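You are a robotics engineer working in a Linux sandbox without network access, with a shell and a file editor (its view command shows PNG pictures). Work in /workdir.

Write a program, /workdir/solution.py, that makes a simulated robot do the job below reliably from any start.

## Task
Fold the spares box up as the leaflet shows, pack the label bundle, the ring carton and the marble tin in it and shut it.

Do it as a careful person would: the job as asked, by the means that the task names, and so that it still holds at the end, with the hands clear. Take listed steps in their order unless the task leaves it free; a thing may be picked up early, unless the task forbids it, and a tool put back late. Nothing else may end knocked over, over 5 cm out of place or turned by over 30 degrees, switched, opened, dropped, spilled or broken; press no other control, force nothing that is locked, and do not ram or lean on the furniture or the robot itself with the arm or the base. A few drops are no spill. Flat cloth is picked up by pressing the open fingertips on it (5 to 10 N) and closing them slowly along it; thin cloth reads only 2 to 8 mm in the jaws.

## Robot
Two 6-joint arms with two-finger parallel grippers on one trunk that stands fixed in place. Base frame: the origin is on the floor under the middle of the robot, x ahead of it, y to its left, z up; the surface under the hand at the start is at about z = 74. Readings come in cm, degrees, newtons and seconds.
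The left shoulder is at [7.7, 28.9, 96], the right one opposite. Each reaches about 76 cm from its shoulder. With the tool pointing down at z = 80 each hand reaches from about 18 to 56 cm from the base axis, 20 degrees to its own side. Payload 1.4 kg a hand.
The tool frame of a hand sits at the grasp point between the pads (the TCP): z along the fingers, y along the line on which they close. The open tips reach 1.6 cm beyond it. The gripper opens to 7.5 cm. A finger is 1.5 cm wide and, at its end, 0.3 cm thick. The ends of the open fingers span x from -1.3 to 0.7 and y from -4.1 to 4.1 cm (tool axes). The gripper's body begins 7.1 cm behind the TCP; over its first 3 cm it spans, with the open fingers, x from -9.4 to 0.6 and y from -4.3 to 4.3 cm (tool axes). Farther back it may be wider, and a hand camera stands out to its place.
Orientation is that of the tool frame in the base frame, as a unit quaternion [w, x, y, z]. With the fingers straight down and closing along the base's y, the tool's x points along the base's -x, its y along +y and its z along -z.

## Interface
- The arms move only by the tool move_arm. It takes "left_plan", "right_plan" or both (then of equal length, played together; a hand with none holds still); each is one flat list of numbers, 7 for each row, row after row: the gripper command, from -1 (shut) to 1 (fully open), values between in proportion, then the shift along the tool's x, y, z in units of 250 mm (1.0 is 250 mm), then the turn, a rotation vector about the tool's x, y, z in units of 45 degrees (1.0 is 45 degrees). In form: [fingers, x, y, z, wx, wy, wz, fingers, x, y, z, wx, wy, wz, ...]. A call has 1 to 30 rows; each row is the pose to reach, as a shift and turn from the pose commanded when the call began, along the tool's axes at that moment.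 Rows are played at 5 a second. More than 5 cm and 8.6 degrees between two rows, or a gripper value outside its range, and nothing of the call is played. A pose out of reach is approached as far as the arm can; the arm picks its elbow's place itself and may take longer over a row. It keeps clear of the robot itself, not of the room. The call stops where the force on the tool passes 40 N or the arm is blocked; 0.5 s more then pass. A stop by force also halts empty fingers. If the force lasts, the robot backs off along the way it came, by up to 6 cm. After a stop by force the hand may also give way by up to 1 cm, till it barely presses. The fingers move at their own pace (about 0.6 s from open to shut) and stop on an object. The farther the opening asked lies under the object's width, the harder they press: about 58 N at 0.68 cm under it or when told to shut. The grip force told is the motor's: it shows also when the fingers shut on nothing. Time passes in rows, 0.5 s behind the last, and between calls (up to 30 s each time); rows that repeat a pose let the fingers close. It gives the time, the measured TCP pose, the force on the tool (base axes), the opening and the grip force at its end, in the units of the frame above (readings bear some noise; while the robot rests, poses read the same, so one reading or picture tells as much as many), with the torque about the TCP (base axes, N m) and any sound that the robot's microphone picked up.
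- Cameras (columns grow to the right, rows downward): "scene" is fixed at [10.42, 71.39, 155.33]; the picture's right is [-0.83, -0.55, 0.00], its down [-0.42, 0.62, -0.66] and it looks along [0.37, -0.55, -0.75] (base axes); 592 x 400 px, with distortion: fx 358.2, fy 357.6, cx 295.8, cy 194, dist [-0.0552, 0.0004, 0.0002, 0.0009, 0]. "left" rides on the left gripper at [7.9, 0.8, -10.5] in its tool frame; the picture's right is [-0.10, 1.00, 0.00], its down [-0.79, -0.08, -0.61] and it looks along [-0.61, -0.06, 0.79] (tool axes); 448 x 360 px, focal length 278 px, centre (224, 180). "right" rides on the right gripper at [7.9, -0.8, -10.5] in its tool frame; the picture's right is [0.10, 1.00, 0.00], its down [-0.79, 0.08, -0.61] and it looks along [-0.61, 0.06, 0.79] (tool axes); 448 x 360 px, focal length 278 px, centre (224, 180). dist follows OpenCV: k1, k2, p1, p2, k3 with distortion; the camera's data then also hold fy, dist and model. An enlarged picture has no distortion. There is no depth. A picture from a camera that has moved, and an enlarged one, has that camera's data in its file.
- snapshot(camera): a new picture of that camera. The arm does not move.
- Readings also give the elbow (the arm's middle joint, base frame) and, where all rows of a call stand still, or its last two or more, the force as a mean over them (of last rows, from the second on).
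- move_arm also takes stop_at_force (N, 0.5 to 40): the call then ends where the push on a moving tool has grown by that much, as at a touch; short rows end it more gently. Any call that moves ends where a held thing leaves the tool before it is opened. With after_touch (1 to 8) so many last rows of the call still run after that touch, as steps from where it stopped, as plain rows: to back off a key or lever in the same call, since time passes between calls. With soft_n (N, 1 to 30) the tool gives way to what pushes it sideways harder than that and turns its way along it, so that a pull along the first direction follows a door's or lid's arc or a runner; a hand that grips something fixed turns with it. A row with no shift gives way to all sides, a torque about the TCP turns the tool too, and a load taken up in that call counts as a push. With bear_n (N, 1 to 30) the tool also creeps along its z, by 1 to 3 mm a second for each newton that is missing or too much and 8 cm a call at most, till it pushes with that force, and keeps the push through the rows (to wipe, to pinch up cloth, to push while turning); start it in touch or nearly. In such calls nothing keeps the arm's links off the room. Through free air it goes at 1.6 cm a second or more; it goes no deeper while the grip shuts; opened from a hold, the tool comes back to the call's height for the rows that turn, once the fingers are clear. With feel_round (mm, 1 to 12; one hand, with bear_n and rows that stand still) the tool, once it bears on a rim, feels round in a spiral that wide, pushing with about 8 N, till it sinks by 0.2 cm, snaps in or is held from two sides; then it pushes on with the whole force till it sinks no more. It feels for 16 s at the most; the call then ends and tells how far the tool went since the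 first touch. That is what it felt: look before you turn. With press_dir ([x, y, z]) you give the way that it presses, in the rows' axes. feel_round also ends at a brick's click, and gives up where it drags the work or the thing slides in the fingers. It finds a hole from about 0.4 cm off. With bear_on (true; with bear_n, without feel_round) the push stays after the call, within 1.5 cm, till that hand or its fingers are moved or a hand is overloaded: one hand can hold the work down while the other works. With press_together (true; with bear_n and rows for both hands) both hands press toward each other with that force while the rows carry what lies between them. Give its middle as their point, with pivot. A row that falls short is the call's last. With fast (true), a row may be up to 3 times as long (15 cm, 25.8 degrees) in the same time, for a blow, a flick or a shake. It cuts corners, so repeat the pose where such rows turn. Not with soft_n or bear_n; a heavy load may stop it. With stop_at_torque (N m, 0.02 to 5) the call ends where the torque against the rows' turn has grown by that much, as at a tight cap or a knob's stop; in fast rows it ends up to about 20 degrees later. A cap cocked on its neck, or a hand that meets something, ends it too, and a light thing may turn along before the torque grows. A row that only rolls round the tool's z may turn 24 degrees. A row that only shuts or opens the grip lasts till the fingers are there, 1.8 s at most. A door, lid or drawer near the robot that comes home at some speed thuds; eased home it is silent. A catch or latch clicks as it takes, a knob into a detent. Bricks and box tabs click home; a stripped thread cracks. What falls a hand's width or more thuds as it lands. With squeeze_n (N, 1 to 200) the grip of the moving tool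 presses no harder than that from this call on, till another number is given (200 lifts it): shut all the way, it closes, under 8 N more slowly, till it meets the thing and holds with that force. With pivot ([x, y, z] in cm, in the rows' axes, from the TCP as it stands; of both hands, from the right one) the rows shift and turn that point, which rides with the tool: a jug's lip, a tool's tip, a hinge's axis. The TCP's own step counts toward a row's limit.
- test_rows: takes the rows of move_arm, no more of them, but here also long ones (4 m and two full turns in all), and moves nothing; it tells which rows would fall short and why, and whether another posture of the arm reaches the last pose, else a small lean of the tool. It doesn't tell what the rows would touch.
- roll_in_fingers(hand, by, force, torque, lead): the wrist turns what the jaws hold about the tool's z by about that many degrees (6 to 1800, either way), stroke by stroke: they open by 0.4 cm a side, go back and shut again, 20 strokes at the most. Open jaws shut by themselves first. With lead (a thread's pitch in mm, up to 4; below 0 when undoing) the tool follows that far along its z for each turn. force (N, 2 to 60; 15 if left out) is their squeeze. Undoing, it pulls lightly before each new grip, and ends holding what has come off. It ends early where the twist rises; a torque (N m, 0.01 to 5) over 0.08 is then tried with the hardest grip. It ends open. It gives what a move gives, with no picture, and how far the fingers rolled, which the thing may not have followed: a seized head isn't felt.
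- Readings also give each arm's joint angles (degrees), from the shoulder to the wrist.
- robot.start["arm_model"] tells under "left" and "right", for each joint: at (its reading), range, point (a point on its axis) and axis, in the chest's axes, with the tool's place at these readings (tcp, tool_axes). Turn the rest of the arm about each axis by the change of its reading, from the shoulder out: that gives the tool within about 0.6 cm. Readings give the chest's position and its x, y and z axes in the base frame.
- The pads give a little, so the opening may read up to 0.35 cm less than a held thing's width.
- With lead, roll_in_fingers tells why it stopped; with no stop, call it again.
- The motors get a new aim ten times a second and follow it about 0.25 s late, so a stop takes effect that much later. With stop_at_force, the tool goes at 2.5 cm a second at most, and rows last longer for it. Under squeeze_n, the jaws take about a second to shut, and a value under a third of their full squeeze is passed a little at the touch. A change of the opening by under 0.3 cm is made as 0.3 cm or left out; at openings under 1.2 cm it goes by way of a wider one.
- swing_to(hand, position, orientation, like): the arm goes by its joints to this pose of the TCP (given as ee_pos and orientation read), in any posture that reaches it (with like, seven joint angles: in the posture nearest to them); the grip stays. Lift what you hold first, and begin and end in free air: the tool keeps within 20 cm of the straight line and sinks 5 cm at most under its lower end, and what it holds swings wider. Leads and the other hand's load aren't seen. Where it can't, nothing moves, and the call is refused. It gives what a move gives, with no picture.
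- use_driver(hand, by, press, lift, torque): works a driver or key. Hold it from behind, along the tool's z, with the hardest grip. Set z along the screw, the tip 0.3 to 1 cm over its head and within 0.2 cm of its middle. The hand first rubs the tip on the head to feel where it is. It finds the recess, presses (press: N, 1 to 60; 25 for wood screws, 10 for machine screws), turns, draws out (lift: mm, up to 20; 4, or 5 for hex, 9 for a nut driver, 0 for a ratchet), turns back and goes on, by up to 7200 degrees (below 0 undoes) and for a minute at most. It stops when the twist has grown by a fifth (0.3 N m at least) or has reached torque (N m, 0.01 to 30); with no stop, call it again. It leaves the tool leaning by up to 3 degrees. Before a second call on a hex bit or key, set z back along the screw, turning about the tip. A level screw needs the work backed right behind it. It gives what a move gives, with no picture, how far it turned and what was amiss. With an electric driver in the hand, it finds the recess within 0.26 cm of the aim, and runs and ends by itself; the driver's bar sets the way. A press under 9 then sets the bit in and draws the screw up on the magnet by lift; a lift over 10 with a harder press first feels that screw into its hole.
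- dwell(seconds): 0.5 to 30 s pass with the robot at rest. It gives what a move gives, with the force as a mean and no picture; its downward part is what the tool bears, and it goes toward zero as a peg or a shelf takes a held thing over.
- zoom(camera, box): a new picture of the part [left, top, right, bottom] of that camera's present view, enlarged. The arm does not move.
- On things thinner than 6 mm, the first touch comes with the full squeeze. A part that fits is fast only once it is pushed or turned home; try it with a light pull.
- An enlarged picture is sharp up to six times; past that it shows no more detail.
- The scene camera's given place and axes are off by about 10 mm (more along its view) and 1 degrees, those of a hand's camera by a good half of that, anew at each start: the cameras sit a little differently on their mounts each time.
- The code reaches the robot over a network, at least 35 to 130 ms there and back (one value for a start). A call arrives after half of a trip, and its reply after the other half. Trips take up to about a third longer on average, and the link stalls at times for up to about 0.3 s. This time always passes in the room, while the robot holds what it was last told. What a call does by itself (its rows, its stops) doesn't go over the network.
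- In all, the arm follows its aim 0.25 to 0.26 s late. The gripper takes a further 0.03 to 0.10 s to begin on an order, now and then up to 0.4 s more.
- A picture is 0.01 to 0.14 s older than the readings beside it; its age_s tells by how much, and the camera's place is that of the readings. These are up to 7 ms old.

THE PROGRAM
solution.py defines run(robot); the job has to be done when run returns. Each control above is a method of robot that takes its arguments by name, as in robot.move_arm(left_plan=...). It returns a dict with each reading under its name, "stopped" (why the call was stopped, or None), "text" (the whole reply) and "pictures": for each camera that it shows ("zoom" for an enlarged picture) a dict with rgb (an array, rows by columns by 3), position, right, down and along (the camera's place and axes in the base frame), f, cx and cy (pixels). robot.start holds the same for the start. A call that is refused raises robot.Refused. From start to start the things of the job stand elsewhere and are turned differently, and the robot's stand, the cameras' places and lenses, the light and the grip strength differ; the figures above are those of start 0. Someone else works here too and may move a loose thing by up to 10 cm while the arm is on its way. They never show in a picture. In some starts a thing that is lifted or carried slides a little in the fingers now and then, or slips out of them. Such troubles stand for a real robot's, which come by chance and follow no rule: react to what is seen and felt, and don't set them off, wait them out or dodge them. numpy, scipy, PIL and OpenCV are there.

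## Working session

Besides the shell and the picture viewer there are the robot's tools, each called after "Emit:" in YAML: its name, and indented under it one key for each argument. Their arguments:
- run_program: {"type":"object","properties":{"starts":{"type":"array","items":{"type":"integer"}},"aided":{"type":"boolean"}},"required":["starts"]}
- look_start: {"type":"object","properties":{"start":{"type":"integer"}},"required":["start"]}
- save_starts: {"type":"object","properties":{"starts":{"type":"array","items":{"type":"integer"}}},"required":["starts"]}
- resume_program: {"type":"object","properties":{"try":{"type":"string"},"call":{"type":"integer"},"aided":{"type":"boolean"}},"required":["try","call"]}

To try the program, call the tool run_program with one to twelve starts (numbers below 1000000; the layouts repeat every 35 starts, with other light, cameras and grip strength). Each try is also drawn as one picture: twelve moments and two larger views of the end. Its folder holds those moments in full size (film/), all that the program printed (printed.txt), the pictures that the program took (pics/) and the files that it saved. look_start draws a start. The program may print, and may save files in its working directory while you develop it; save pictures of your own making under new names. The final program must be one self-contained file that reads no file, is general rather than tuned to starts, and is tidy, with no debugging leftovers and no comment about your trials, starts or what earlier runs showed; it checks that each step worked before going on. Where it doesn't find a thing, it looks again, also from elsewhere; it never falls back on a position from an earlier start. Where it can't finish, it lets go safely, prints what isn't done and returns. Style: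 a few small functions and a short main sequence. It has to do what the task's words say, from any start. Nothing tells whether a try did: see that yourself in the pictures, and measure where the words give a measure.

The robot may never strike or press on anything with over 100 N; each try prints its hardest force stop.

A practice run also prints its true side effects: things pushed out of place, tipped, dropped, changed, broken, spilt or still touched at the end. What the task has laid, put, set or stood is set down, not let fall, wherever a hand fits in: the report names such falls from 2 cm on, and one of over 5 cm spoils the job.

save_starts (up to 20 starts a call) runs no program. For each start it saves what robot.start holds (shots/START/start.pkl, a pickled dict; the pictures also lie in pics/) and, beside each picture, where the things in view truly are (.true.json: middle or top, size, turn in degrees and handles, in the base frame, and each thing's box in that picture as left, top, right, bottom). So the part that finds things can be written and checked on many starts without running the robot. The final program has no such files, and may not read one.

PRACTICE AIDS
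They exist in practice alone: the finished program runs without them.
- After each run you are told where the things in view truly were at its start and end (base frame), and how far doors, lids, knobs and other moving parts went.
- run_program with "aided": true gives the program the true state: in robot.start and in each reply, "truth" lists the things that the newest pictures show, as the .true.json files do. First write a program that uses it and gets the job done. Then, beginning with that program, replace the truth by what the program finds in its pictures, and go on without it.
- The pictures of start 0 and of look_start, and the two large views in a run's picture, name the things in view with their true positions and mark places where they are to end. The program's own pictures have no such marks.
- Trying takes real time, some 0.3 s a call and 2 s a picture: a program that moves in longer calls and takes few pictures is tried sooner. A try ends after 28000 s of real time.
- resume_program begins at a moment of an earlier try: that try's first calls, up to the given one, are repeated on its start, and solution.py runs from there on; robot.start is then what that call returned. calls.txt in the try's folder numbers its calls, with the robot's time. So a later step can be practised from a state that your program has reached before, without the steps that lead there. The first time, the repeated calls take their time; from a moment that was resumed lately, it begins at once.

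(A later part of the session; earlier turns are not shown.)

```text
truly, parts that move: spares box left side turns from 90 (shut) to 0 (open) degrees: 0 at the start, 0 to 147 on the way, 89.3 at the end; spares box left back ear turns from 90 (shut) to 0 (open) degrees: 0 at the start, -27.9 to 169.1 on the way, 93.5 at the end; spares box left front ear turns from 90 (shut) to 0 (open) degrees: -0 at the start, -27.9 to 144.4 on the way, 89.6 at the end; spares box inner wall turns from 90 (shut) to 0 (open) degrees: -0 at the start, -0 to 109.8 on the way, 92.3 at the end; spares box wall top turns from 90 (shut) to 0 (open) degrees: -0 at the start, -0.1 to 91.5 on the way, 87 at the end; spares box back wall turns from 90 (shut) to 0 (open) degrees: -0 at the start, -0.1 to 1.5 on the way, 0.1 at the end; spares box front wall turns from 90 (shut) to 0 (open) degrees: -0 at the start, -0 to 91.6 on the way, 89.5 at the end; spares box left lid wing turns from 90 (shut) to 0 (open) degrees: 0 at the start, -9.4 to 5.6 on the way, -0.5 at the end

start 7: the program ran to its end; ended at 302 s after 162 calls; force stops 0; side effects: none; picture: runs/121_start7/film.png
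truly, at the start (base frame, cm): spares box middle [35.8, 14.3, 74.1], turned -27.0 degrees; label bundle middle [47.6, -20.7, 74.9], turned 87.0 degrees; spares box inside top [35.9, 14.4, 74.3], turned -27.0 degrees; ring carton middle [38.7, -21.0, 75.0], turned 90.0 degrees; marble tin middle [20.9, -23.7, 75.0], turned -169.0 degrees; spindle gear middle [33.9, -33.5, 77.5], turned -90.0 degrees; spindle gear middle [42.4, -33.5, 77.5], turned -90.0 degrees; idler gear middle [35.4, -42.5, 75.4], turned -90.0 degrees; spares box front wall middle [31.0, 4.9, 74.1], turned to -0.0 degrees (shut 90.0, open 0.0); spares box wall top middle [29.6, 2.2, 74.1], turned to -0.0 degrees (shut 90.0, open 0.0); big gear middle [24.4, -41.5, 77.0], turned -90.0 degrees; crank middle [49.4, -43.4, 77.8], turned -90.0 degrees; spares box left front ear middle [19.6, 10.8, 74.1], turned to -0.0 degrees (shut 90.0, open 0.0); spares box inner wall middle [28.3, -0.4, 74.1], turned to -0.0 degrees (shut 90.0, open 0.0); crank rest middle [49.4, -43.5, 75.4], turned -90.0 degrees; spares box left side middle [24.4, 20.1, 74.1], turned to 0.0 degrees (shut 90.0, open 0.0)
truly, at the end (base frame, cm): spares box middle [29.4, 17.5, 74.2], turned -3.0 degrees; label bundle middle [47.6, -20.7, 74.9], turned 87.0 degrees; spares box inside top [29.4, 17.6, 74.3], turned -3.0 degrees; ring carton middle [38.7, -21.0, 75.0], turned 90.0 degrees; marble tin middle [20.9, -23.7, 75.0], turned -169.0 degrees; spares box wall top middle [28.7, 3.9, 74.2], turned to 0.2 degrees (shut 90.0, open 0.0); spares box inner wall middle [28.5, 1.0, 74.2], turned to 0.1 degrees (shut 90.0, open 0.0); spares box front wall middle [28.9, 6.9, 74.1], turned to -0.0 degrees (shut 90.0, open 0.0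); spares box lid middle [30.5, 38.1, 74.2], turned to -0.0 degrees (shut 90.0, open 0.0); spares box back wall middle [30.0, 28.0, 74.2], turned to 0.0 degrees (shut 90.0, open 0.0); spares box right lid wing middle [42.3, 37.8, 74.2], turned to 0.1 degrees (shut 90.0, open 0.0); spares box right front ear middle [41.7, 6.3, 74.2], turned to 0.0 degrees (shut 90.0, open 0.0); spares box lid flap middle [31.0, 47.7, 74.2], turned to 0.0 degrees (shut 90.0, open 0.0); spares box left lid wing middle [18.8, 39.0, 74.2], turned to 0.0 degrees (shut 90.0, open 0.0); spares box left front ear middle [16.1, 7.7, 74.2], turned to 0.0 degrees (shut 90.0, open 0.0); spares box right back ear middle [42.8, 27.3, 74.2], turned to 0.0 degrees (shut 90.0, open 0.0)
truly, parts that move: spares box front wall turns from 90 (shut) to 0 (open) degrees: -0 at the start, -0 to -0 on the way, -0 at the end; spares box wall top turns from 90 (shut) to 0 (open) degrees: -0 at the start, -0.1 to 0.2 on the way, 0.2 at the end; spares box left front ear turns from 90 (shut) to 0 (open) degrees: -0 at the start, -0 to -0 on the way, 0 at the end; spares box inner wall turns from 90 (shut) to 0 (open) degrees: -0 at the start, -0 to 0.1 on the way, 0.1 at the end; spares box left side turns from 90 (shut) to 0 (open) degrees: 0 at the start, 0 to 0 on the way, 0 at the end; spares box back wall turns from 90 (shut) to 0 (open) degrees: -0 at the start, -0 to -0 on the way, 0 at the end; spares box left back ear turns from 90 (shut) to 0 (open) degrees: 0 at the start, 0 to 0 on the way, 0 at the end; spares box lid turns from 90 (shut) to 0 (open) degrees: 0 at the start, 0 to 0 on the way, -0 at the end
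A step was broken off: a pose was out of reach
A step was broken off: a pose was out of reach
While taking the hands clear: a pose was out of reach
While taking the hands clear: a pose was out of reach
While taking the hands clear: a pose was out of reach
A step was broken off: a pose was out of reach
While taking the hands clear: a pose was out of reach
While taking the hands clear: a pose was out of reach
While taking the hands clear: a pose was out of reach
A step was broken off: a pose was out of reach
While taking the hands clear: a pose was out of reach
While taking the hands clear: a pose was out of reach
While taking the hands clear: a pose was out of reach
A step was broken off: a pose was out of reach
While taking the hands clear: a pose was out of reach

start 8: the program ran to its end; ended at 291 s after 162 calls; force stops 0; side effects: none; picture: runs/121_start8/film.png
truly, at the start (base frame, cm): spares box middle [39.5, 22.3, 74.1], turned -17.0 degrees; label bundle middle [49.3, -7.9, 74.9], turned 107.0 degrees; spares box inside top [39.6, 22.5, 74.3], turned -17.0 degrees; ring carton middle [60.0, -9.2, 75.0], turned 91.0 degrees; marble tin middle [32.8, -7.3, 75.0], turned 46.0 degrees; gear guard middle [35.4, -56.0, 75.2], turned -90.0 degrees; spares box back wall middle [42.5, 32.4, 74.1], turned to -0.0 degrees (shut 90.0, open 0.0); spares box left side middle [27.2, 26.0, 74.1], turned to 0.0 degrees (shut 90.0, open 0.0); spares box front wall middle [36.5, 12.2, 74.1], turned to -0.0 degrees (shut 90.0, open 0.0); spares box left back ear middle [30.3, 36.0, 74.1], turned to 0.0 degrees (shut 90.0, open 0.0); big gear middle [34.4, -31.5, 77.0], turned -90.0 degrees; spares box wall top middle [35.6, 9.3, 74.1],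 turned to -0.0 degrees (shut 90.0, open 0.0); spares box right side middle [51.8, 18.6, 74.1], turned to 0.0 degrees (shut 90.0, open 0.0); spares box left front ear middle [24.2, 15.9, 74.1], turned to -0.0 degrees (shut 90.0, open 0.0); idler gear middle [45.4, -32.5, 75.4], turned -90.0 degrees; spares box right back ear middle [54.8, 28.7, 74.1], turned to 0.0 degrees (shut 90.0, open 0.0)
truly, at the end (base frame, cm): spares box middle [29.3, 16.1, 74.2], turned -7.0 degrees; label bundle middle [48.4, -13.9, 74.9], turned 107.0 degrees; spares box inside top [29.3, 16.3, 74.3], turned -7.0 degrees; ring carton middle [58.1, -16.8, 75.0], turned 90.0 degrees; marble tin middle [32.4, -11.8, 75.0], turned 45.0 degrees; spares box wall top middle [27.6, 2.7, 74.2], turned to -0.0 degrees (shut 90.0, open 0.0); spares box inner wall middle [27.2, -0.2, 74.2], turned to 0.0 degrees (shut 90.0, open 0.0); spares box lid middle [31.8, 36.6, 74.1], turned to 0.0 degrees (shut 90.0, open 0.0); spares box front wall middle [28.0, 5.6, 74.2], turned to 0.0 degrees (shut 90.0, open 0.0); spares box back wall middle [30.6, 26.6, 74.2], turned to -0.0 degrees (shut 90.0, open 0.0); spares box right lid wing middle [43.5, 35.5, 74.2], turned to 0.0 degrees (shut 90.0, open 0.0); spares box lid flap middle [33.0, 46.1, 74.2], turned to 0.0 degrees (shut 90.0, open 0.0); spares box right front ear middle [40.7, 4.1, 74.2], turned to 0.0 degrees (shut 90.0, open 0.0); spares box left lid wing middle [20.2, 38.4, 74.2], turned to 0.0 degrees (shut 90.0, open 0.0); spares box right back ear middle [43.3, 25.0, 74.2], turned to 0.0 degrees (shut 90.0, open 0.0); spares box left front ear middle [15.3, 7.3, 74.2], turned to 0.0 degrees (shut 90.0, open 0.0)
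truly, parts that move: spares box back wall turns from 90 (shut) to 0 (open) degrees: -0 at the start, -0 to -0 on the way, -0 at the end; spares box left side turns from 90 (shut) to 0 (open) degrees: 0 at the start, 0 to 0 on the way, 0 at the end; spares box front wall turns from 90 (shut) to 0 (open) degrees: -0 at the start, -0 to -0 on the way, 0 at the end; spares box left back ear turns from 90 (shut) to 0 (open) degrees: 0 at the start, 0 to 0 on the way, 0 at the end; spares box wall top turns from 90 (shut) to 0 (open) degrees: -0 at the start, -0 to -0 on the way, -0 at the end; spares box right side turns from 90 (shut) to 0 (open) degrees: 0 at the start, 0 to 0 on the way, 0 at the end; spares box left front ear turns from 90 (shut) to 0 (open) degrees: -0 at the start, -0 to -0 on the way, 0 at the end; spares box right back ear turns from 90 (shut) to 0 (open) degrees: 0 at the start, 0 to 0 on the way, 0 at the end
A step was broken off: a pose was out of reach
While taking the hands clear: a pose was out of reach
While taking the hands clear: a pose was out of reach
While taking the hands clear: a pose was out of reach
A step was broken off: a pose was out of reach
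While taking the hands clear: a pose was out of reach
While taking the hands clear: a pose was out of reach
While taking the hands clear: a pose was out of reach
A step was broken off: a pose was out of reach
While taking the hands clear: a pose was out of reach
While taking the hands clear: a pose was out of reach
While taking the hands clear: a pose was out of reach
A step was broken off: a pose was out of reach
While taking the hands clear: a pose was out of reach
While taking the hands clear: a pose was out of reach

start 9: the program ran to its end; ended at 1109 s after 378 calls; force stops 0; side effects: none; picture: runs/121_start9/film.png
truly, at the start (base frame, cm): spares box middle [46.8, 9.4, 74.1], turned -41.0 degrees; label bundle middle [61.3, -11.1, 74.9], turned -100.0 degrees; spares box inside top [46.9, 9.5, 74.3], turned -41.0 degrees; ring carton middle [41.5, -16.4, 75.0], turned 142.0 degrees; marble tin middle [53.2, -15.6, 75.0], turned -2.0 degrees; spares box left front ear middle [30.3, 10.0, 74.1], turned to -0.0 degrees (shut 90.0, open 0.0); spares box left side middle [37.2, 17.8, 74.1], turned to 0.0 degrees (shut 90.0, open 0.0); spares box front wall middle [39.8, 1.4, 74.1], turned to -0.0 degrees (shut 90.0, open 0.0); spares box wall top middle [37.8, -0.8, 74.1], turned to -0.0 degrees (shut 90.0, open 0.0); spares box inner wall middle [35.9, -3.0, 74.1], turned to -0.0 degrees (shut 90.0, open 0.0); spares box left back ear middle [44.2, 25.7, 74.1], turned to 0.0 degrees (shut 90.0, open 0.0); spares box back wall middle [53.8, 17.3, 74.1], turned to -0.0 degrees (shut 90.0, open 0.0); spares box right front ear middle [49.5, -7.0, 74.1], turned to -0.0 degrees (shut 90.0, open 0.0); spindle gear middle [48.9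, -28.5, 77.5], turned -90.0 degrees; big gear middle [39.4, -36.5, 77.0], turned -90.0 degrees; spares box right side middle [56.4, 0.9, 74.1], turned to 0.0 degrees (shut 90.0, open 0.0)
truly, at the end (base frame, cm): spares box middle [39.1, 5.2, 74.2], turned -1.0 degrees; label bundle middle [59.8, -16.1, 74.9], turned -99.0 degrees; spares box inside top [39.1, 5.3, 74.3], turned -1.0 degrees; ring carton middle [41.5, -16.4, 75.0], turned 142.0 degrees; marble tin middle [53.2, -15.6, 75.0], turned -2.0 degrees; spares box wall top middle [39.0, -2.4, 79.5], turned to 88.2 degrees (shut 90.0, open 0.0); spares box front wall middle [39.0, -2.8, 76.8], turned to 89.4 degrees (shut 90.0, open 0.0); spares box inner wall middle [39.0, -2.1, 76.9], turned to 91.0 degrees (shut 90.0, open 0.0); spares box lid flap middle [39.3, 35.4, 74.2], turned to 0.1 degrees (shut 90.0, open 0.0); spares box lid middle [39.2, 25.8, 74.1], turned to 0.1 degrees (shut 90.0, open 0.0); spares box left front ear middle [26.2, -5.2, 74.1], turned to -0.0 degrees (shut 90.0, open 0.0); spares box right side middle [49.2, 5.1, 76.8], turned to 89.3 degrees (shut 90.0, open 0.0); spares box left lid wing middle [27.5, 26.2, 74.1], turned to -1.5 degrees (shut 90.0, open 0.0); spares box right lid wing middle [51.0, 26.0, 74.2], turned to 0.4 degrees (shut 90.0, open 0.0); spares box left side middle [26.2, 5.3, 74.2], turned to -0.0 degrees (shut 90.0, open 0.0); spindle gear middle [48.9, -28.5, 77.5], turned -90.0 degrees
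truly, parts that move: spares box left front ear turns from 90 (shut) to 0 (open) degrees: -0 at the start, -0 to -0 on the way, -0 at the end; spares box left side turns from 90 (shut) to 0 (open) degrees: 0 at the start, 0 to 0 on the way, -0 at the end; spares box front wall turns from 90 (shut) to 0 (open) degrees: -0 at the start, -0 to 91.5 on the way, 89.4 at the end; spares box wall top turns from 90 (shut) to 0 (open) degrees: -0 at the start, -0 to 97.7 on the way, 88.2 at the end; spares box inner wall turns from 90 (shut) to 0 (open) degrees: -0 at the start, -0 to 109.8 on the way, 91 at the end; spares box left back ear turns from 90 (shut) to 0 (open) degrees: 0 at the start, 0 to 0 on the way, -0 at the end; spares box back wall turns from 90 (shut) to 0 (open) degrees: -0 at the start, -0.6 to 0.3 on the way, -0.1 at the end; spares box right front ear turns from 90 (shut) to 0 (open) degrees: -0 at the start, -26 to 161 on the way, 89.6 at the end
A step was broken off: a pose was out of reach
While taking the hands clear: a pose was out of reach
While taking the hands clear: a pose was out of reach
While taking the hands clear: a pose was out of reach
A step was broken off: a pose was out of reach
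While taking the hands clear: a pose was out of reach
While taking the hands clear: a pose was out of reach
While taking the hands clear: a pose was out of reach

start 11: the program ran to its end; ended at 376 s after 178 calls; force stops 0; side effects: none; picture: runs/121_start11/film.png
truly, at the start (base frame, cm): spares box middle [49.0, 22.1, 74.1], turned -6.0 degrees; label bundle middle [55.9, -14.9, 74.9], turned 42.0 degrees; spares box inside top [49.0, 22.2, 74.3], turned -6.0 degrees; ring carton middle [33.6, -12.7, 75.0], turned -9.0 degrees; marble tin middle [46.1, -2.6, 75.0], turned -171.0 degrees; spares box left side middle [36.2, 23.3, 74.1], turned to 0.0 degrees (shut 90.0, open 0.0); spares box left back ear middle [37.3, 33.8, 74.1], turned to 0.0 degrees (shut 90.0, open 0.0); spares box left front ear middle [35.2, 12.9, 74.1], turned to -0.0 degrees (shut 90.0, open 0.0); big gear middle [34.4, -31.5, 77.0], turned -90.0 degrees; spares box back wall middle [50.0, 32.6, 74.1], turned to -0.0 degrees (shut 90.0, open 0.0); gear guard middle [35.4, -56.0, 75.2], turned -90.0 degrees; spares box front wall middle [47.9, 11.5, 74.1], turned to -0.0 degrees (shut 90.0, open 0.0); spares box left lid wing middle [39.4, 44.1, 74.1], turned to 0.0 degrees (shut 90.0, open 0.0); spares box wall top middle [47.6, 8.6, 74.1], turned to -0.0 degrees (shut 90.0, open 0.0); idler gear middle [45.4, -32.5, 75.4], turned -90.0 degrees; spares box inner wall middle [47.3, 5.6, 74.1], turned to -0.0 degrees (shut 90.0, open 0.0)
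truly, at the end (base frame, cm): spares box middle [31.8, 15.5, 74.2], turned -1.0 degrees; label bundle middle [55.9, -14.9, 74.9], turned 42.0 degrees; spares box inside top [31.8, 15.6, 74.3], turned -1.0 degrees; ring carton middle [33.6, -12.7, 75.0], turned -9.0 degrees; marble tin middle [45.8, -10.6, 75.0], turned -171.0 degrees; spares box wall top middle [31.6, 1.9, 74.2], turned to 0.1 degrees (shut 90.0, open 0.0); spares box inner wall middle [31.6, -1.0, 74.2], turned to 0.0 degrees (shut 90.0, open 0.0); spares box front wall middle [31.7, 4.9, 74.2], turned to 0.1 degrees (shut 90.0, open 0.0); spares box lid middle [32.0, 36.1, 74.1], turned to 0.0 degrees (shut 90.0, open 0.0); spares box back wall middle [31.9, 26.1, 74.2], turned to -0.0 degrees (shut 90.0, open 0.0); spares box lid flap middle [32.1, 45.7, 74.2], turned to 0.0 degrees (shut 90.0, open 0.0); spares box right lid wing middle [43.7, 36.3, 74.2], turned to 0.1 degrees (shut 90.0, open 0.0); spares box left lid wing middle [20.3, 36.6, 74.2], turned to 0.0 degrees (shut 90.0, open 0.0); spares box left front ear middle [18.9, 5.1, 74.1], turned to 0.0 degrees (shut 90.0, open 0.0); spares box right front ear middle [44.5, 4.8, 74.2], turned to 0.1 degrees (shut 90.0, open 0.0); spares box right back ear middle [44.7, 25.8, 74.2], turned to 0.0 degrees (shut 90.0, open 0.0)
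truly, parts that move: spares box left side turns from 90 (shut) to 0 (open) degrees: 0 at the start, -7.2 to 0 on the way, -1.6 at the end; spares box left back ear turns from 90 (shut) to 0 (open) degrees: 0 at the start, 0 to 0 on the way, 0 at the end; spares box left front ear turns from 90 (shut) to 0 (open) degrees: -0 at the start, -0 to -0 on the way, 0 at the end; spares box back wall turns from 90 (shut) to 0 (open) degrees: -0 at the start, -0 to 0.1 on the way, -0 at the end; spares box front wall turns from 90 (shut) to 0 (open) degrees: -0 at the start, -0 to 0.1 on the way, 0.1 at the end; spares box left lid wing turns from 90 (shut) to 0 (open) degrees: 0 at the start, 0 to 0 on the way, 0 at the end; spares box wall top turns from 90 (shut) to 0 (open) degrees: -0 at the start, -0 to 0.1 on the way, 0.1 at the end; spares box inner wall turns from 90 (shut) to 0 (open) degrees: -0 at the start, -0 to -0 on the way, 0 at the end
A step was broken off: a pose was out of reach
While taking the hands clear: a pose was out of reach
While taking the hands clear: a pose was out of reach
While taking the hands clear: a pose was out of reach
A step was broken off: a pose was out of reach
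While taking the hands clear: a pose was out of reach
While taking the hands clear: a pose was out of reach
While taking the hands clear: a pose was out of reach
A step was broken off: the finger slips off the card's edge
A step was broken off: the finger slips off the card's edge

start 13: the program ran to its end; ended at 284 s after 152 calls; force stops 0; side effects: none; picture: runs/121_start13/film.png
truly, at the start (base frame, cm): spares box middle [38.7, 3.5, 74.1], turned 2.0 degrees; label bundle middle [53.8, -29.9, 74.9], turned -55.0 degrees; spares box inside top [38.7, 3.7, 74.3], turned 2.0 degrees; ring carton middle [40.6, -26.4, 75.0], turned 0.0 degrees; marble tin middle [29.0, -20.8, 75.0], turned -78.0 degrees; spares box left side middle [25.9, 3.0, 74.1], turned to 0.0 degrees (shut 90.0, open 0.0); spares box left back ear middle [25.6, 13.5, 74.1], turned to 0.0 degrees (shut 90.0, open 0.0); spares box left front ear middle [26.3, -7.5, 74.1], turned to -0.0 degrees (shut 90.0, open 0.0); spares box back wall middle [38.3, 14.1, 74.1], turned to -0.0 degrees (shut 90.0, open 0.0); spares box front wall middle [39.1, -7.1, 74.1], turned to -0.0 degrees (shut 90.0, open 0.0); spares box wall top middle [39.3, -10.1, 74.1], turned to -0.0 degrees (shut 90.0, open 0.0); spindle gear middle [38.9, -38.5, 77.5], turned -90.0 degrees; spares box left lid wing middle [26.2, 24.0, 74.1], turned to 0.0 degrees (shut 90.0, open 0.0); spares box inner wall middle [39.4, -13.0, 74.1], turned to -0.0 degrees (shut 90.0, open 0.0); spares box lid middle [38.0, 24.1, 74.1], turned to 0.0 degrees (shut 90.0, open 0.0); big gear middle [29.4, -46.5, 77.0], turned -90.0 degrees
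truly, at the end (base frame, cm): spares box middle [30.7, 15.1, 74.2], turned -3.0 degrees; label bundle middle [53.8, -29.9, 74.9], turned -55.0 degrees; spares box inside top [30.7, 15.3, 74.3], turned -3.0 degrees; ring carton middle [40.6, -26.4, 75.0], turned 0.0 degrees; spares box wall top middle [29.9, 1.6, 74.2], turned to -0.0 degrees (shut 90.0, open 0.0); spares box inner wall middle [29.8, -1.4, 74.2], turned to 0.0 degrees (shut 90.0, open 0.0); spares box front wall middle [30.1, 4.5, 74.2], turned to 0.0 degrees (shut 90.0, open 0.0); spares box lid middle [31.9, 35.7, 74.2], turned to -0.0 degrees (shut 90.0, open 0.0); spares box back wall middle [31.3, 25.7, 74.2], turned to 0.0 degrees (shut 90.0, open 0.0); spares box right front ear middle [42.9, 3.9, 74.2], turned to 0.0 degrees (shut 90.0, open 0.0); spares box right lid wing middle [43.6, 35.4, 74.2], turned to 0.0 degrees (shut 90.0, open 0.0); spares box left lid wing middle [20.2, 36.7, 74.2], turned to 0.0 degrees (shut 90.0, open 0.0); spares box lid flap middle [32.5, 45.3, 74.2], turned to 0.0 degrees (shut 90.0, open 0.0); spares box left front ear middle [17.3, 5.4, 74.2], turned to 0.0 degrees (shut 90.0, open 0.0); spares box right back ear middle [44.1, 24.9, 74.2], turned to 0.0 degrees (shut 90.0, open 0.0); spares box left back ear middle [18.5, 26.3, 74.2], turned to 0.0 degrees (shut 90.0, open 0.0)
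truly, parts that move: spares box left side turns from 90 (shut) to 0 (open) degrees: 0 at the start, 0 to 0 on the way, 0 at the end; spares box left back ear turns from 90 (shut) to 0 (open) degrees: 0 at the start, 0 to 0 on the way, 0 at the end; spares box left front ear turns from 90 (shut) to 0 (open) degrees: -0 at the start, -0 to -0 on the way, 0 at the end; spares box back wall turns from 90 (shut) to 0 (open) degrees: -0 at the start, -0 to -0 on the way, 0 at the end; spares box front wall turns from 90 (shut) to 0 (open) degrees: -0 at the start, -0 to -0 on the way, 0 at the end; spares box wall top turns from 90 (shut) to 0 (open) degrees: -0 at the start, -0.1 to -0 on the way, -0 at the end; spares box left lid wing turns from 90 (shut) to 0 (open) degrees: 0 at the start, 0 to 0 on the way, 0 at the end; spares box inner wall turns from 90 (shut) to 0 (open) degrees: -0 at the start, -0 to 0.1 on the way, 0 at the end
A step was broken off: a pose was out of reach
While taking the hands clear: a pose was out of reach
While taking the hands clear: a pose was out of reach
While taking the hands clear: a pose was out of reach
A step was broken off: a pose was out of reach
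While taking the hands clear: a pose was out of reach
While taking the hands clear: a pose was out of reach
While taking the hands clear: a pose was out of reach
A step was broken off: a pose was out of reach
While taking the hands clear: a pose was out of reach
While taking the hands clear: a pose was out of reach
While taking the hands clear: a pose was out of reach
A step was broken off: a pose was out of reach
While taking the hands clear: a pose was out of reach
While taking the hands clear: a pose was out of reach
While taking the hands clear: a pose was out of reach

start 14: the program ran to its end; ended at 340 s after 171 calls; force stops 0; side effects: none; picture: runs/121_start14/film.png
truly, at the start (base frame, cm): spares box middle [43.5, 12.6, 74.1], turned -3.0 degrees; label bundle middle [59.5, -14.6, 74.9], turned 75.0 degrees; spares box inside top [43.5, 12.8, 74.3], turned -3.0 degrees; ring carton middle [45.4, -14.7, 75.0], turned 28.0 degrees; marble tin middle [40.1, -25.0, 75.0], turned -162.0 degrees; spares box left side middle [30.7, 13.3, 74.1], turned to 0.0 degrees (shut 90.0, open 0.0); spares box left back ear middle [31.3, 23.8, 74.1], turned to 0.0 degrees (shut 90.0, open 0.0); spares box left front ear middle [30.1, 2.8, 74.1], turned to -0.0 degrees (shut 90.0, open 0.0); spares box back wall middle [44.1, 23.2, 74.1], turned to -0.0 degrees (shut 90.0, open 0.0); big gear middle [39.4, -36.5, 77.0], turned -90.0 degrees; spares box front wall middle [42.9, 2.0, 74.1], turned to -0.0 degrees (shut 90.0, open 0.0); spares box wall top middle [42.7, -0.9, 74.1], turned to -0.0 degrees (shut 90.0, open 0.0); spares box left lid wing middle [33.0, 34.2, 74.1], turned to 0.0 degrees (shut 90.0, open 0.0); gear guard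 middle [40.4, -61.0, 75.2], turned -90.0 degrees; spares box inner wall middle [42.5, -3.9, 74.1], turned to -0.0 degrees (shut 90.0, open 0.0); spares box lid middle [44.7, 33.2, 74.1], turned to 0.0 degrees (shut 90.0, open 0.0)
truly, at the end (base frame, cm): spares box middle [31.7, 15.0, 74.2], turned 0.0 degrees; label bundle middle [59.5, -14.6, 74.9], turned 75.0 degrees; spares box inside top [31.7, 15.2, 74.3], turned 0.0 degrees; ring carton middle [45.4, -14.7, 75.0], turned 28.0 degrees; marble tin middle [40.1, -25.0, 75.0], turned -162.0 degrees; spares box wall top middle [31.7, 1.4, 74.2], turned to 0.2 degrees (shut 90.0, open 0.0); spares box inner wall middle [31.7, -1.5, 74.2], turned to 0.1 degrees (shut 90.0, open 0.0); spares box lid middle [31.6, 35.6, 74.1], turned to 0.0 degrees (shut 90.0, open 0.0); spares box front wall middle [31.7, 4.4, 74.1], turned to 0.0 degrees (shut 90.0, open 0.0); spares box back wall middle [31.6, 25.6, 74.2], turned to -0.0 degrees (shut 90.0, open 0.0); spares box lid flap middle [31.6, 45.2, 74.2], turned to 0.0 degrees (shut 90.0, open 0.0); spares box right lid wing middle [43.3, 36.0, 74.2], turned to 0.0 degrees (shut 90.0, open 0.0); spares box left lid wing middle [19.9, 35.9, 74.2], turned to 0.0 degrees (shut 90.0, open 0.0); spares box right front ear middle [44.5, 4.5, 74.2], turned to 0.0 degrees (shut 90.0, open 0.0); spares box left front ear middle [18.9, 4.4, 74.1], turned to -0.0 degrees (shut 90.0, open 0.0); spares box right back ear middle [44.4, 25.6, 74.2], turned to 0.0 degrees (shut 90.0, open 0.0)
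truly, parts that move: spares box left side turns from 90 (shut) to 0 (open) degrees: 0 at the start, -6.7 to 0 on the way, -1.6 at the end; spares box left back ear turns from 90 (shut) to 0 (open) degrees: 0 at the start, 0 to 0 on the way, 0 at the end; spares box left front ear turns from 90 (shut) to 0 (open) degrees: -0 at the start, -0 to -0 on the way, -0 at the end; spares box back wall turns from 90 (shut) to 0 (open) degrees: -0 at the start, -0 to -0 on the way, -0 at the end; spares box front wall turns from 90 (shut) to 0 (open) degrees: -0 at the start, -0 to 0.1 on the way, 0 at the end; spares box wall top turns from 90 (shut) to 0 (open) degrees: -0 at the start, -0.1 to 0.2 on the way, 0.2 at the end; spares box left lid wing turns from 90 (shut) to 0 (open) degrees: 0 at the start, 0 to 0 on the way, 0 at the end; spares box inner wall turns from 90 (shut) to 0 (open) degrees: -0 at the start, -0 to 0.1 on the way, 0.1 at the end
A step was broken off: a pose was out of reach
While taking the hands clear: a pose was out of reach
While taking the hands clear: a pose was out of reach
While taking the hands clear: a pose was out of reach
A step was broken off: a pose was out of reach
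While taking the hands clear: a pose was out of reach
While taking the hands clear: a pose was out of reach
While taking the hands clear: a pose was out of reach
A step was broken off: the finger slips off the card's edge
A step was broken off: the finger slips off the card's edge
```

```bash
cd /workdir; for d in $(ls -d runs/* | tail -12); do echo "$d $(grep -E '^CK' $d/log.txt | cut -d' ' -f3 | tr '\n' ' ') | $(grep -c NOTE $d/log.txt) $(grep -c thud $d/log.txt) | $(tail -1 $d/log.txt | cut -c1-170)"; done
```

```text
runs/121_start0 94 143 185  | 4 0 | run:5 steps:156 fold_front:1569 achieve:1504 Stuck("couldn't roll the inner wall in till its tabs click")
runs/121_start11 93  | 4 0 | run:5 steps:156 fold_sides:1554 crease:1515 achieve:1504 Stuck("couldn't fold the side")
runs/121_start13 96  | 4 0 | run:5 steps:156 fold_sides:1554 crease:1515 achieve:1504 Stuck("couldn't fold the side")
runs/121_start14 86  | 4 0 | run:5 steps:156 fold_sides:1554 crease:1515 achieve:1504 Stuck("couldn't fold the side")
runs/121_start2 102 158 220  | 0 0 | run:5 steps:156 fold_front:1569 achieve:1504 Stuck("couldn't roll the inner wall in till its tabs click")
runs/121_start3 88  | 4 0 | run:5 steps:156 fold_sides:1554 crease:1515 achieve:1504 Stuck("couldn't fold the side")
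runs/121_start4 92 141 183  | 5 0 | run:5 steps:156 fold_front:1569 achieve:1504 Stuck("couldn't roll the inner wall in till its tabs click")
runs/121_start5 89 145  | 2 0 | run:5 steps:156 fold_ears:1561 crease:1515 achieve:1504 Stuck("couldn't fold the ear")
runs/121_start6 84 161 213 276  | 0 0 | run:5 steps:156 fold_lid:1580 achieve:1504 Stuck("couldn't loosen a wing")
runs/121_start7 103  | 5 0 | run:5 steps:156 fold_sides:1554 crease:1515 achieve:1504 Stuck("couldn't fold the side")
runs/121_start8 106  | 4 0 | run:5 steps:156 fold_sides:1554 crease:1515 achieve:1504 Stuck("couldn't fold the side")
runs/121_start9 112 175 260 323  | 2 0 | run:5 steps:156 fold_lid:1580 achieve:1504 Stuck("couldn't loosen a wing")
```

```bash
cd /workdir; for s in 3 13 5; do echo == $s; sed -n '/CK set_up/,$p' runs/121_start$s/log.txt | cut -c1-260 | head -9; done
```

```text
== 3
CK set_up 88
90 come_in l 6.1,2.0,0.0 e-0.9,-0.0,-0.2 F4,2,19 w0.0 
STUCK a pose was out of reach ['ched as far as the arm can: row 11 (row 11: the arm would meet the other arm; short by 1.1 cm and 1.0 degrees)']
model gap (np.float64(3.6479325628785855), 'fore', 'wrist') l 38.6,19.8,69.7 j-0.5,61.3,92.7,46.3,-21.2,-73.3 r 24.7,13.7,83.3 j71.7,62.1,44.5,71.0,-8.4,-21.1
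92 release r -11.7,-3.9,6.7 e-0.0,-0.5,-1.3 F-1,-4,0 w7.0 
STUCK a pose was out of reach ['oached as far as the arm can: row 1 (row 1: the arm would meet the other arm; short by 2.4 cm and 2.0 degrees)']
model gap (np.float64(3.482573573259204), 'fore', 'wrist') l 43.5,17.5,77.8 j0.1,52.3,90.6,48.8,-32.8,-74.7 r 24.8,13.1,86.3 j70.8,55.8,49.3,70.1,-7.4,-19.4
94 release r -11.7,-4.1,7.2 e-0.0,0.0,0.4 F-1,-7,-1 w7.5 
STUCK a pose was out of reach ['oached as far as the arm can: row 1 (row 1: the arm would meet the other arm; short by 2.4 cm and 3.0 degrees)']
== 13
CK set_up 96
98 come_in l 6.4,2.0,0.7 e-0.6,-0.0,0.4 F1,3,22 w0.0 
STUCK a pose was out of reach ['ched as far as the arm can: row 11 (row 11: the arm would meet the other arm; short by 1.0 cm and 1.0 degrees)']
model gap (np.float64(4.160213218558259), 'fore', 'wrist') l 39.3,19.1,69.8 j-0.7,64.0,88.1,50.9,-23.1,-77.4 r 23.3,14.3,83.4 j72.7,56.8,53.7,63.3,-7.1,-16.9
100 release r -11.5,-3.9,6.5 e-0.0,-0.6,-1.4 F0,-2,0 w7.0 
STUCK a pose was out of reach ['oached as far as the arm can: row 1 (row 1: the arm would meet the other arm; short by 2.8 cm and 2.0 degrees)']
model gap (np.float64(4.22974376621586), 'fore', 'wrist') l 43.9,17.1,78.4 j0.2,55.0,85.7,55.3,-35.0,-78.6 r 23.2,13.8,86.4 j72.4,50.8,57.9,62.6,-7.0,-14.7
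102 release r -11.2,-3.9,6.9 e0.3,0.1,0.3 F-2,-5,-0 w7.4 [36.7,14.4 -2] 
STUCK a pose was out of reach ['oached as far as the arm can: row 1 (row 1: the arm would meet the other arm; short by 2.5 cm and 3.0 degrees)']
== 5
CK set_up 89
91 come_in l 6.1,1.7,-0.1 e-0.9,-0.3,-0.3 F5,1,18 w0.0 
STUCK a pose was out of reach ['ched as far as the arm can: row 11 (row 11: the arm would meet the other arm; short by 1.3 cm and 1.0 degrees)']
model gap (np.float64(2.250709440187056), 'fore', 'wrist') l 39.4,20.0,69.1 j-0.5,62.8,90.0,46.9,-19.9,-73.3 r 26.3,13.6,83.3 j69.5,62.8,43.1,70.8,-7.4,-21.4
93 release r -11.9,-4.2,6.7 e-0.1,-0.4,-1.3 F-2,-6,0 w7.0 
STUCK a pose was out of reach ['oached as far as the arm can: row 1 (row 1: the arm would meet the other arm; short by 2.5 cm and 2.0 degrees)']
model gap (np.float64(2.863524086542), 'fore', 'wrist') l 44.8,17.5,77.3 j-0.3,53.5,88.0,48.0,-31.2,-75.4 r 26.4,12.7,86.3 j68.6,55.3,50.1,68.8,-6.7,-19.6
95 release r -11.9,-4.0,7.4 e0.0,0.2,0.3 F-2,-3,1 w7.5 [39.0,15.5 1] 
STUCK a pose was out of reach ['oached as far as the arm can: row 1 (row 1: the arm would meet the other arm; short by 2.2 cm and 2.0 degrees)']
```

```bash
cd /workdir; ls; wc -l parts/*.py core.py; cat parts/8_job.py
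```

```text
__pycache__
brief.sh
build.sh
coll.py
core.py
dev.py
devlib.py
ed.py
fitk.py
full.py
kin.py
last.sh
lay.py
mock.py
mont.py
my
parts
pics
plan.py
rect.py
rect2.py
res.sh
runs
shots
solution.py
start0
t1.py
t10.py
t11.py
t12.py
t13.py
t14.py
t15.py
t16.py
t17.py
t18.py
t19.py
t2.py
t20.py
t21.py
t22.py
t23.py
t24.py
t25.py
t26.py
t27.py
t28.py
t29.py
t3.py
t30.py
t31.py
t32.py
t33.py
t4.py
t5.py
t6.py
t7.py
t8.py
t9.py
tmp
vis.py
   133 parts/1_geo.py
   264 parts/2_vis.py
   191 parts/3_ctl.py
   134 parts/4_cal.py
   126 parts/4z_survey.py
   347 parts/5_fold.py
   109 parts/6_lid.py
   166 parts/7_pack.py
   139 parts/8_job.py
  1609 core.py
  3218 total
# ---------------------------------------------------------------- the job

def retreat(bench):
    """Let go and take both hands clear, whatever has happened."""
    for attempt in range(3):
        try:
            bench.recover()
            return let_go(bench, bench.left, bench.right, height=12)
        except (Stuck, bench.robot.Refused) as why:
            print("While taking the hands clear:", why)


def tried(bench, step, *arguments):
    """Run a step and tell whether it ran through; if not, the hands are taken clear."""
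    try:
        step(*arguments)
        bench.recover()
        return True
    except Stuck as why:
        print("A step was broken off:", why)
        retreat(bench)
        return False


def achieve(bench, what, done, step, expected={}, tries=4):
    """Repeat a step, with a look at the box after each time, till it is seen to be done."""
    for attempt in range(tries):
        if done():
            return
        tried(bench, step)
        if not any(tried(bench, survey, bench, expected) for look in range(2)):
            raise Stuck("the box was lost from sight")
    if not done():
        raise Stuck(f"couldn't {what}")


def crease(bench, name, fold, least, end, expected):
    """Fold a panel so far that it stays at the angle least or more; each time a little farther."""
    def step():
        nonlocal end
        rest = bent_by(bench, name)
        end = min(end + (least + 3 - rest) * 1.5 * (rest > least - 20), 178)
        fold(bench, name, end)

    achieve(bench, f"fold the {name if isinstance(name, str) else name[0]}", lambda: bent_by(bench, name) >= least, step, expected)


def line_up(bench, target):
    """Slide the box to where the next step needs it, unless it lies there."""
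    def step():
        slide(bench, {bench.left: (0, 24, 0), bench.right: (0, 0 if bent_by(bench, "front") > 5 else -12, 0)}, bench.box, target)
        bench.box = target
        let_go(bench, bench.left, bench.right)

    achieve(bench, "slide the box into place", lambda: np.linalg.norm((bench.box.t - target.t) * (1, 0.5, 0)) < 1.3
            and abs(bench.box.yaw - target.yaw) < 4, step)


TRAY_PLACE, LID_PLACE = on_table(37.5, 15, 0), on_table(37.2, 3, 0)


def set_up(bench):
    """Find the blank, clear the table for it, lay it out between the hands and gauge them on it."""
    def needed(points):
        return any(within(bench.box.toward(TRAY_PLACE, share).inv(points), margin).any()
                   for share, margin in ((0, 0), (0.33, 0.8), (0.67, 0.8), (1, 2.8)))

    find_blank(bench)
    park(bench, bench.left)
    gauge(bench, bench.right, 2.5)
    for thing in reversed(THINGS):
        tried(bench, make_room, bench, thing, needed)
    park(bench, bench.right)
    view_blank(bench, bench.left, 0.5)
    lay_out(bench, TRAY_PLACE)
    if not (gauge(bench, bench.left, 2.5) and gauge(bench, bench.right, 0.01)):
        raise Stuck("the hands' cameras don't make out the blank")
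    survey(bench)


def fold_sides(bench):
    for s in (-1, 1):
        line_up(bench, TRAY_PLACE)
        crease(bench, ("side", s), fold_side, 80, 157 - 2 * s, {("ear", s, 1): -15, ("ear", s, -1): -15, ("side", s): 84})
    line_up(bench, TRAY_PLACE)


def fold_ears(bench):
    for e, fold, least, end in ((1, fold_back_ear, 84, 166), (-1, fold_front_ear, 78, 158)):
        for s in (-1, 1):
            crease(bench, ("ear", s, e), fold, least, end, {("ear", s, e): least + 6})


def fold_front(bench):
    achieve(bench, "loosen the front wall", lambda: front_edge(bench) > 1.9, lambda: loosen_front(bench), dict(front=0, top=35, inner=0), 5)
    achieve(bench, "crease the front wall's rim", lambda: bent_by(bench, "front") > 15 and bent_by(bench, "top", "inner") > 42,
            lambda: crease_front(bench), dict(front=50, top=53, inner=4))
    rolled = dict(front=90, top=88, inner=92)
    achieve(bench, "roll the inner wall in till its tabs click", lambda: bench.clicks >= 2, lambda: roll_front(bench), rolled, 5)
    tried(bench, press_rim, bench)
    bench.angles.update(rolled)
    bench.locked = [*rolled, *[name for s in (-1, 1) for name in (("side", s), ("ear", s, -1))]]
    bench.angles.update({name: 90 for name in bench.locked[3:]})
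    survey(bench)


def fold_lid(bench):
    for wing in (("wing", -1), ("wing", 1)):
        line_up(bench, LID_PLACE)
        achieve(bench, "loosen a wing", lambda: bent_by(bench, wing) > 8, lambda: loosen_wing(bench, wing[1]), {wing: 18})
        crease(bench, wing, fold_lid_panel, 87, 174, {wing: 95})
    crease(bench, "flap", fold_lid_panel, 42, 98, dict(flap=55))
    achieve(bench, "raise the lid", lambda: bent_by(bench, "back", "lid") > 22, lambda: raise_lid(bench), dict(back=33, lid=0))


def pack_things(bench):
    for thing in THINGS:
        achieve(bench, f"pack the {thing.name}", lambda: place_in_box(bench, thing), lambda: pack(bench, thing), tries=6)


def shut_box(bench):
    achieve(bench, "shut the lid", lambda: bent_by(bench, "back", "lid") > 172, lambda: shut_lid(bench), dict(back=88, lid=93, flap=86))


STEPS = {"lay the blank out": set_up, "stand the sides up": fold_sides, "fold the ears in": fold_ears,
         "roll the front wall over": fold_front, "fold the lid up": fold_lid, "pack the three things": pack_things,
         "shut the box": shut_box}


def run(robot):
    bench, open_steps = Bench(robot), list(STEPS)
    try:
        for what, step in STEPS.items():
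            step(bench)
            open_steps.remove(what)
    except (Stuck, robot.Refused) as why:
        print(f"Stopped: {why}. Not done: {', '.join(open_steps)}.")
        retreat(bench)
    tried(bench, park, bench, bench.left, bench.right)
```

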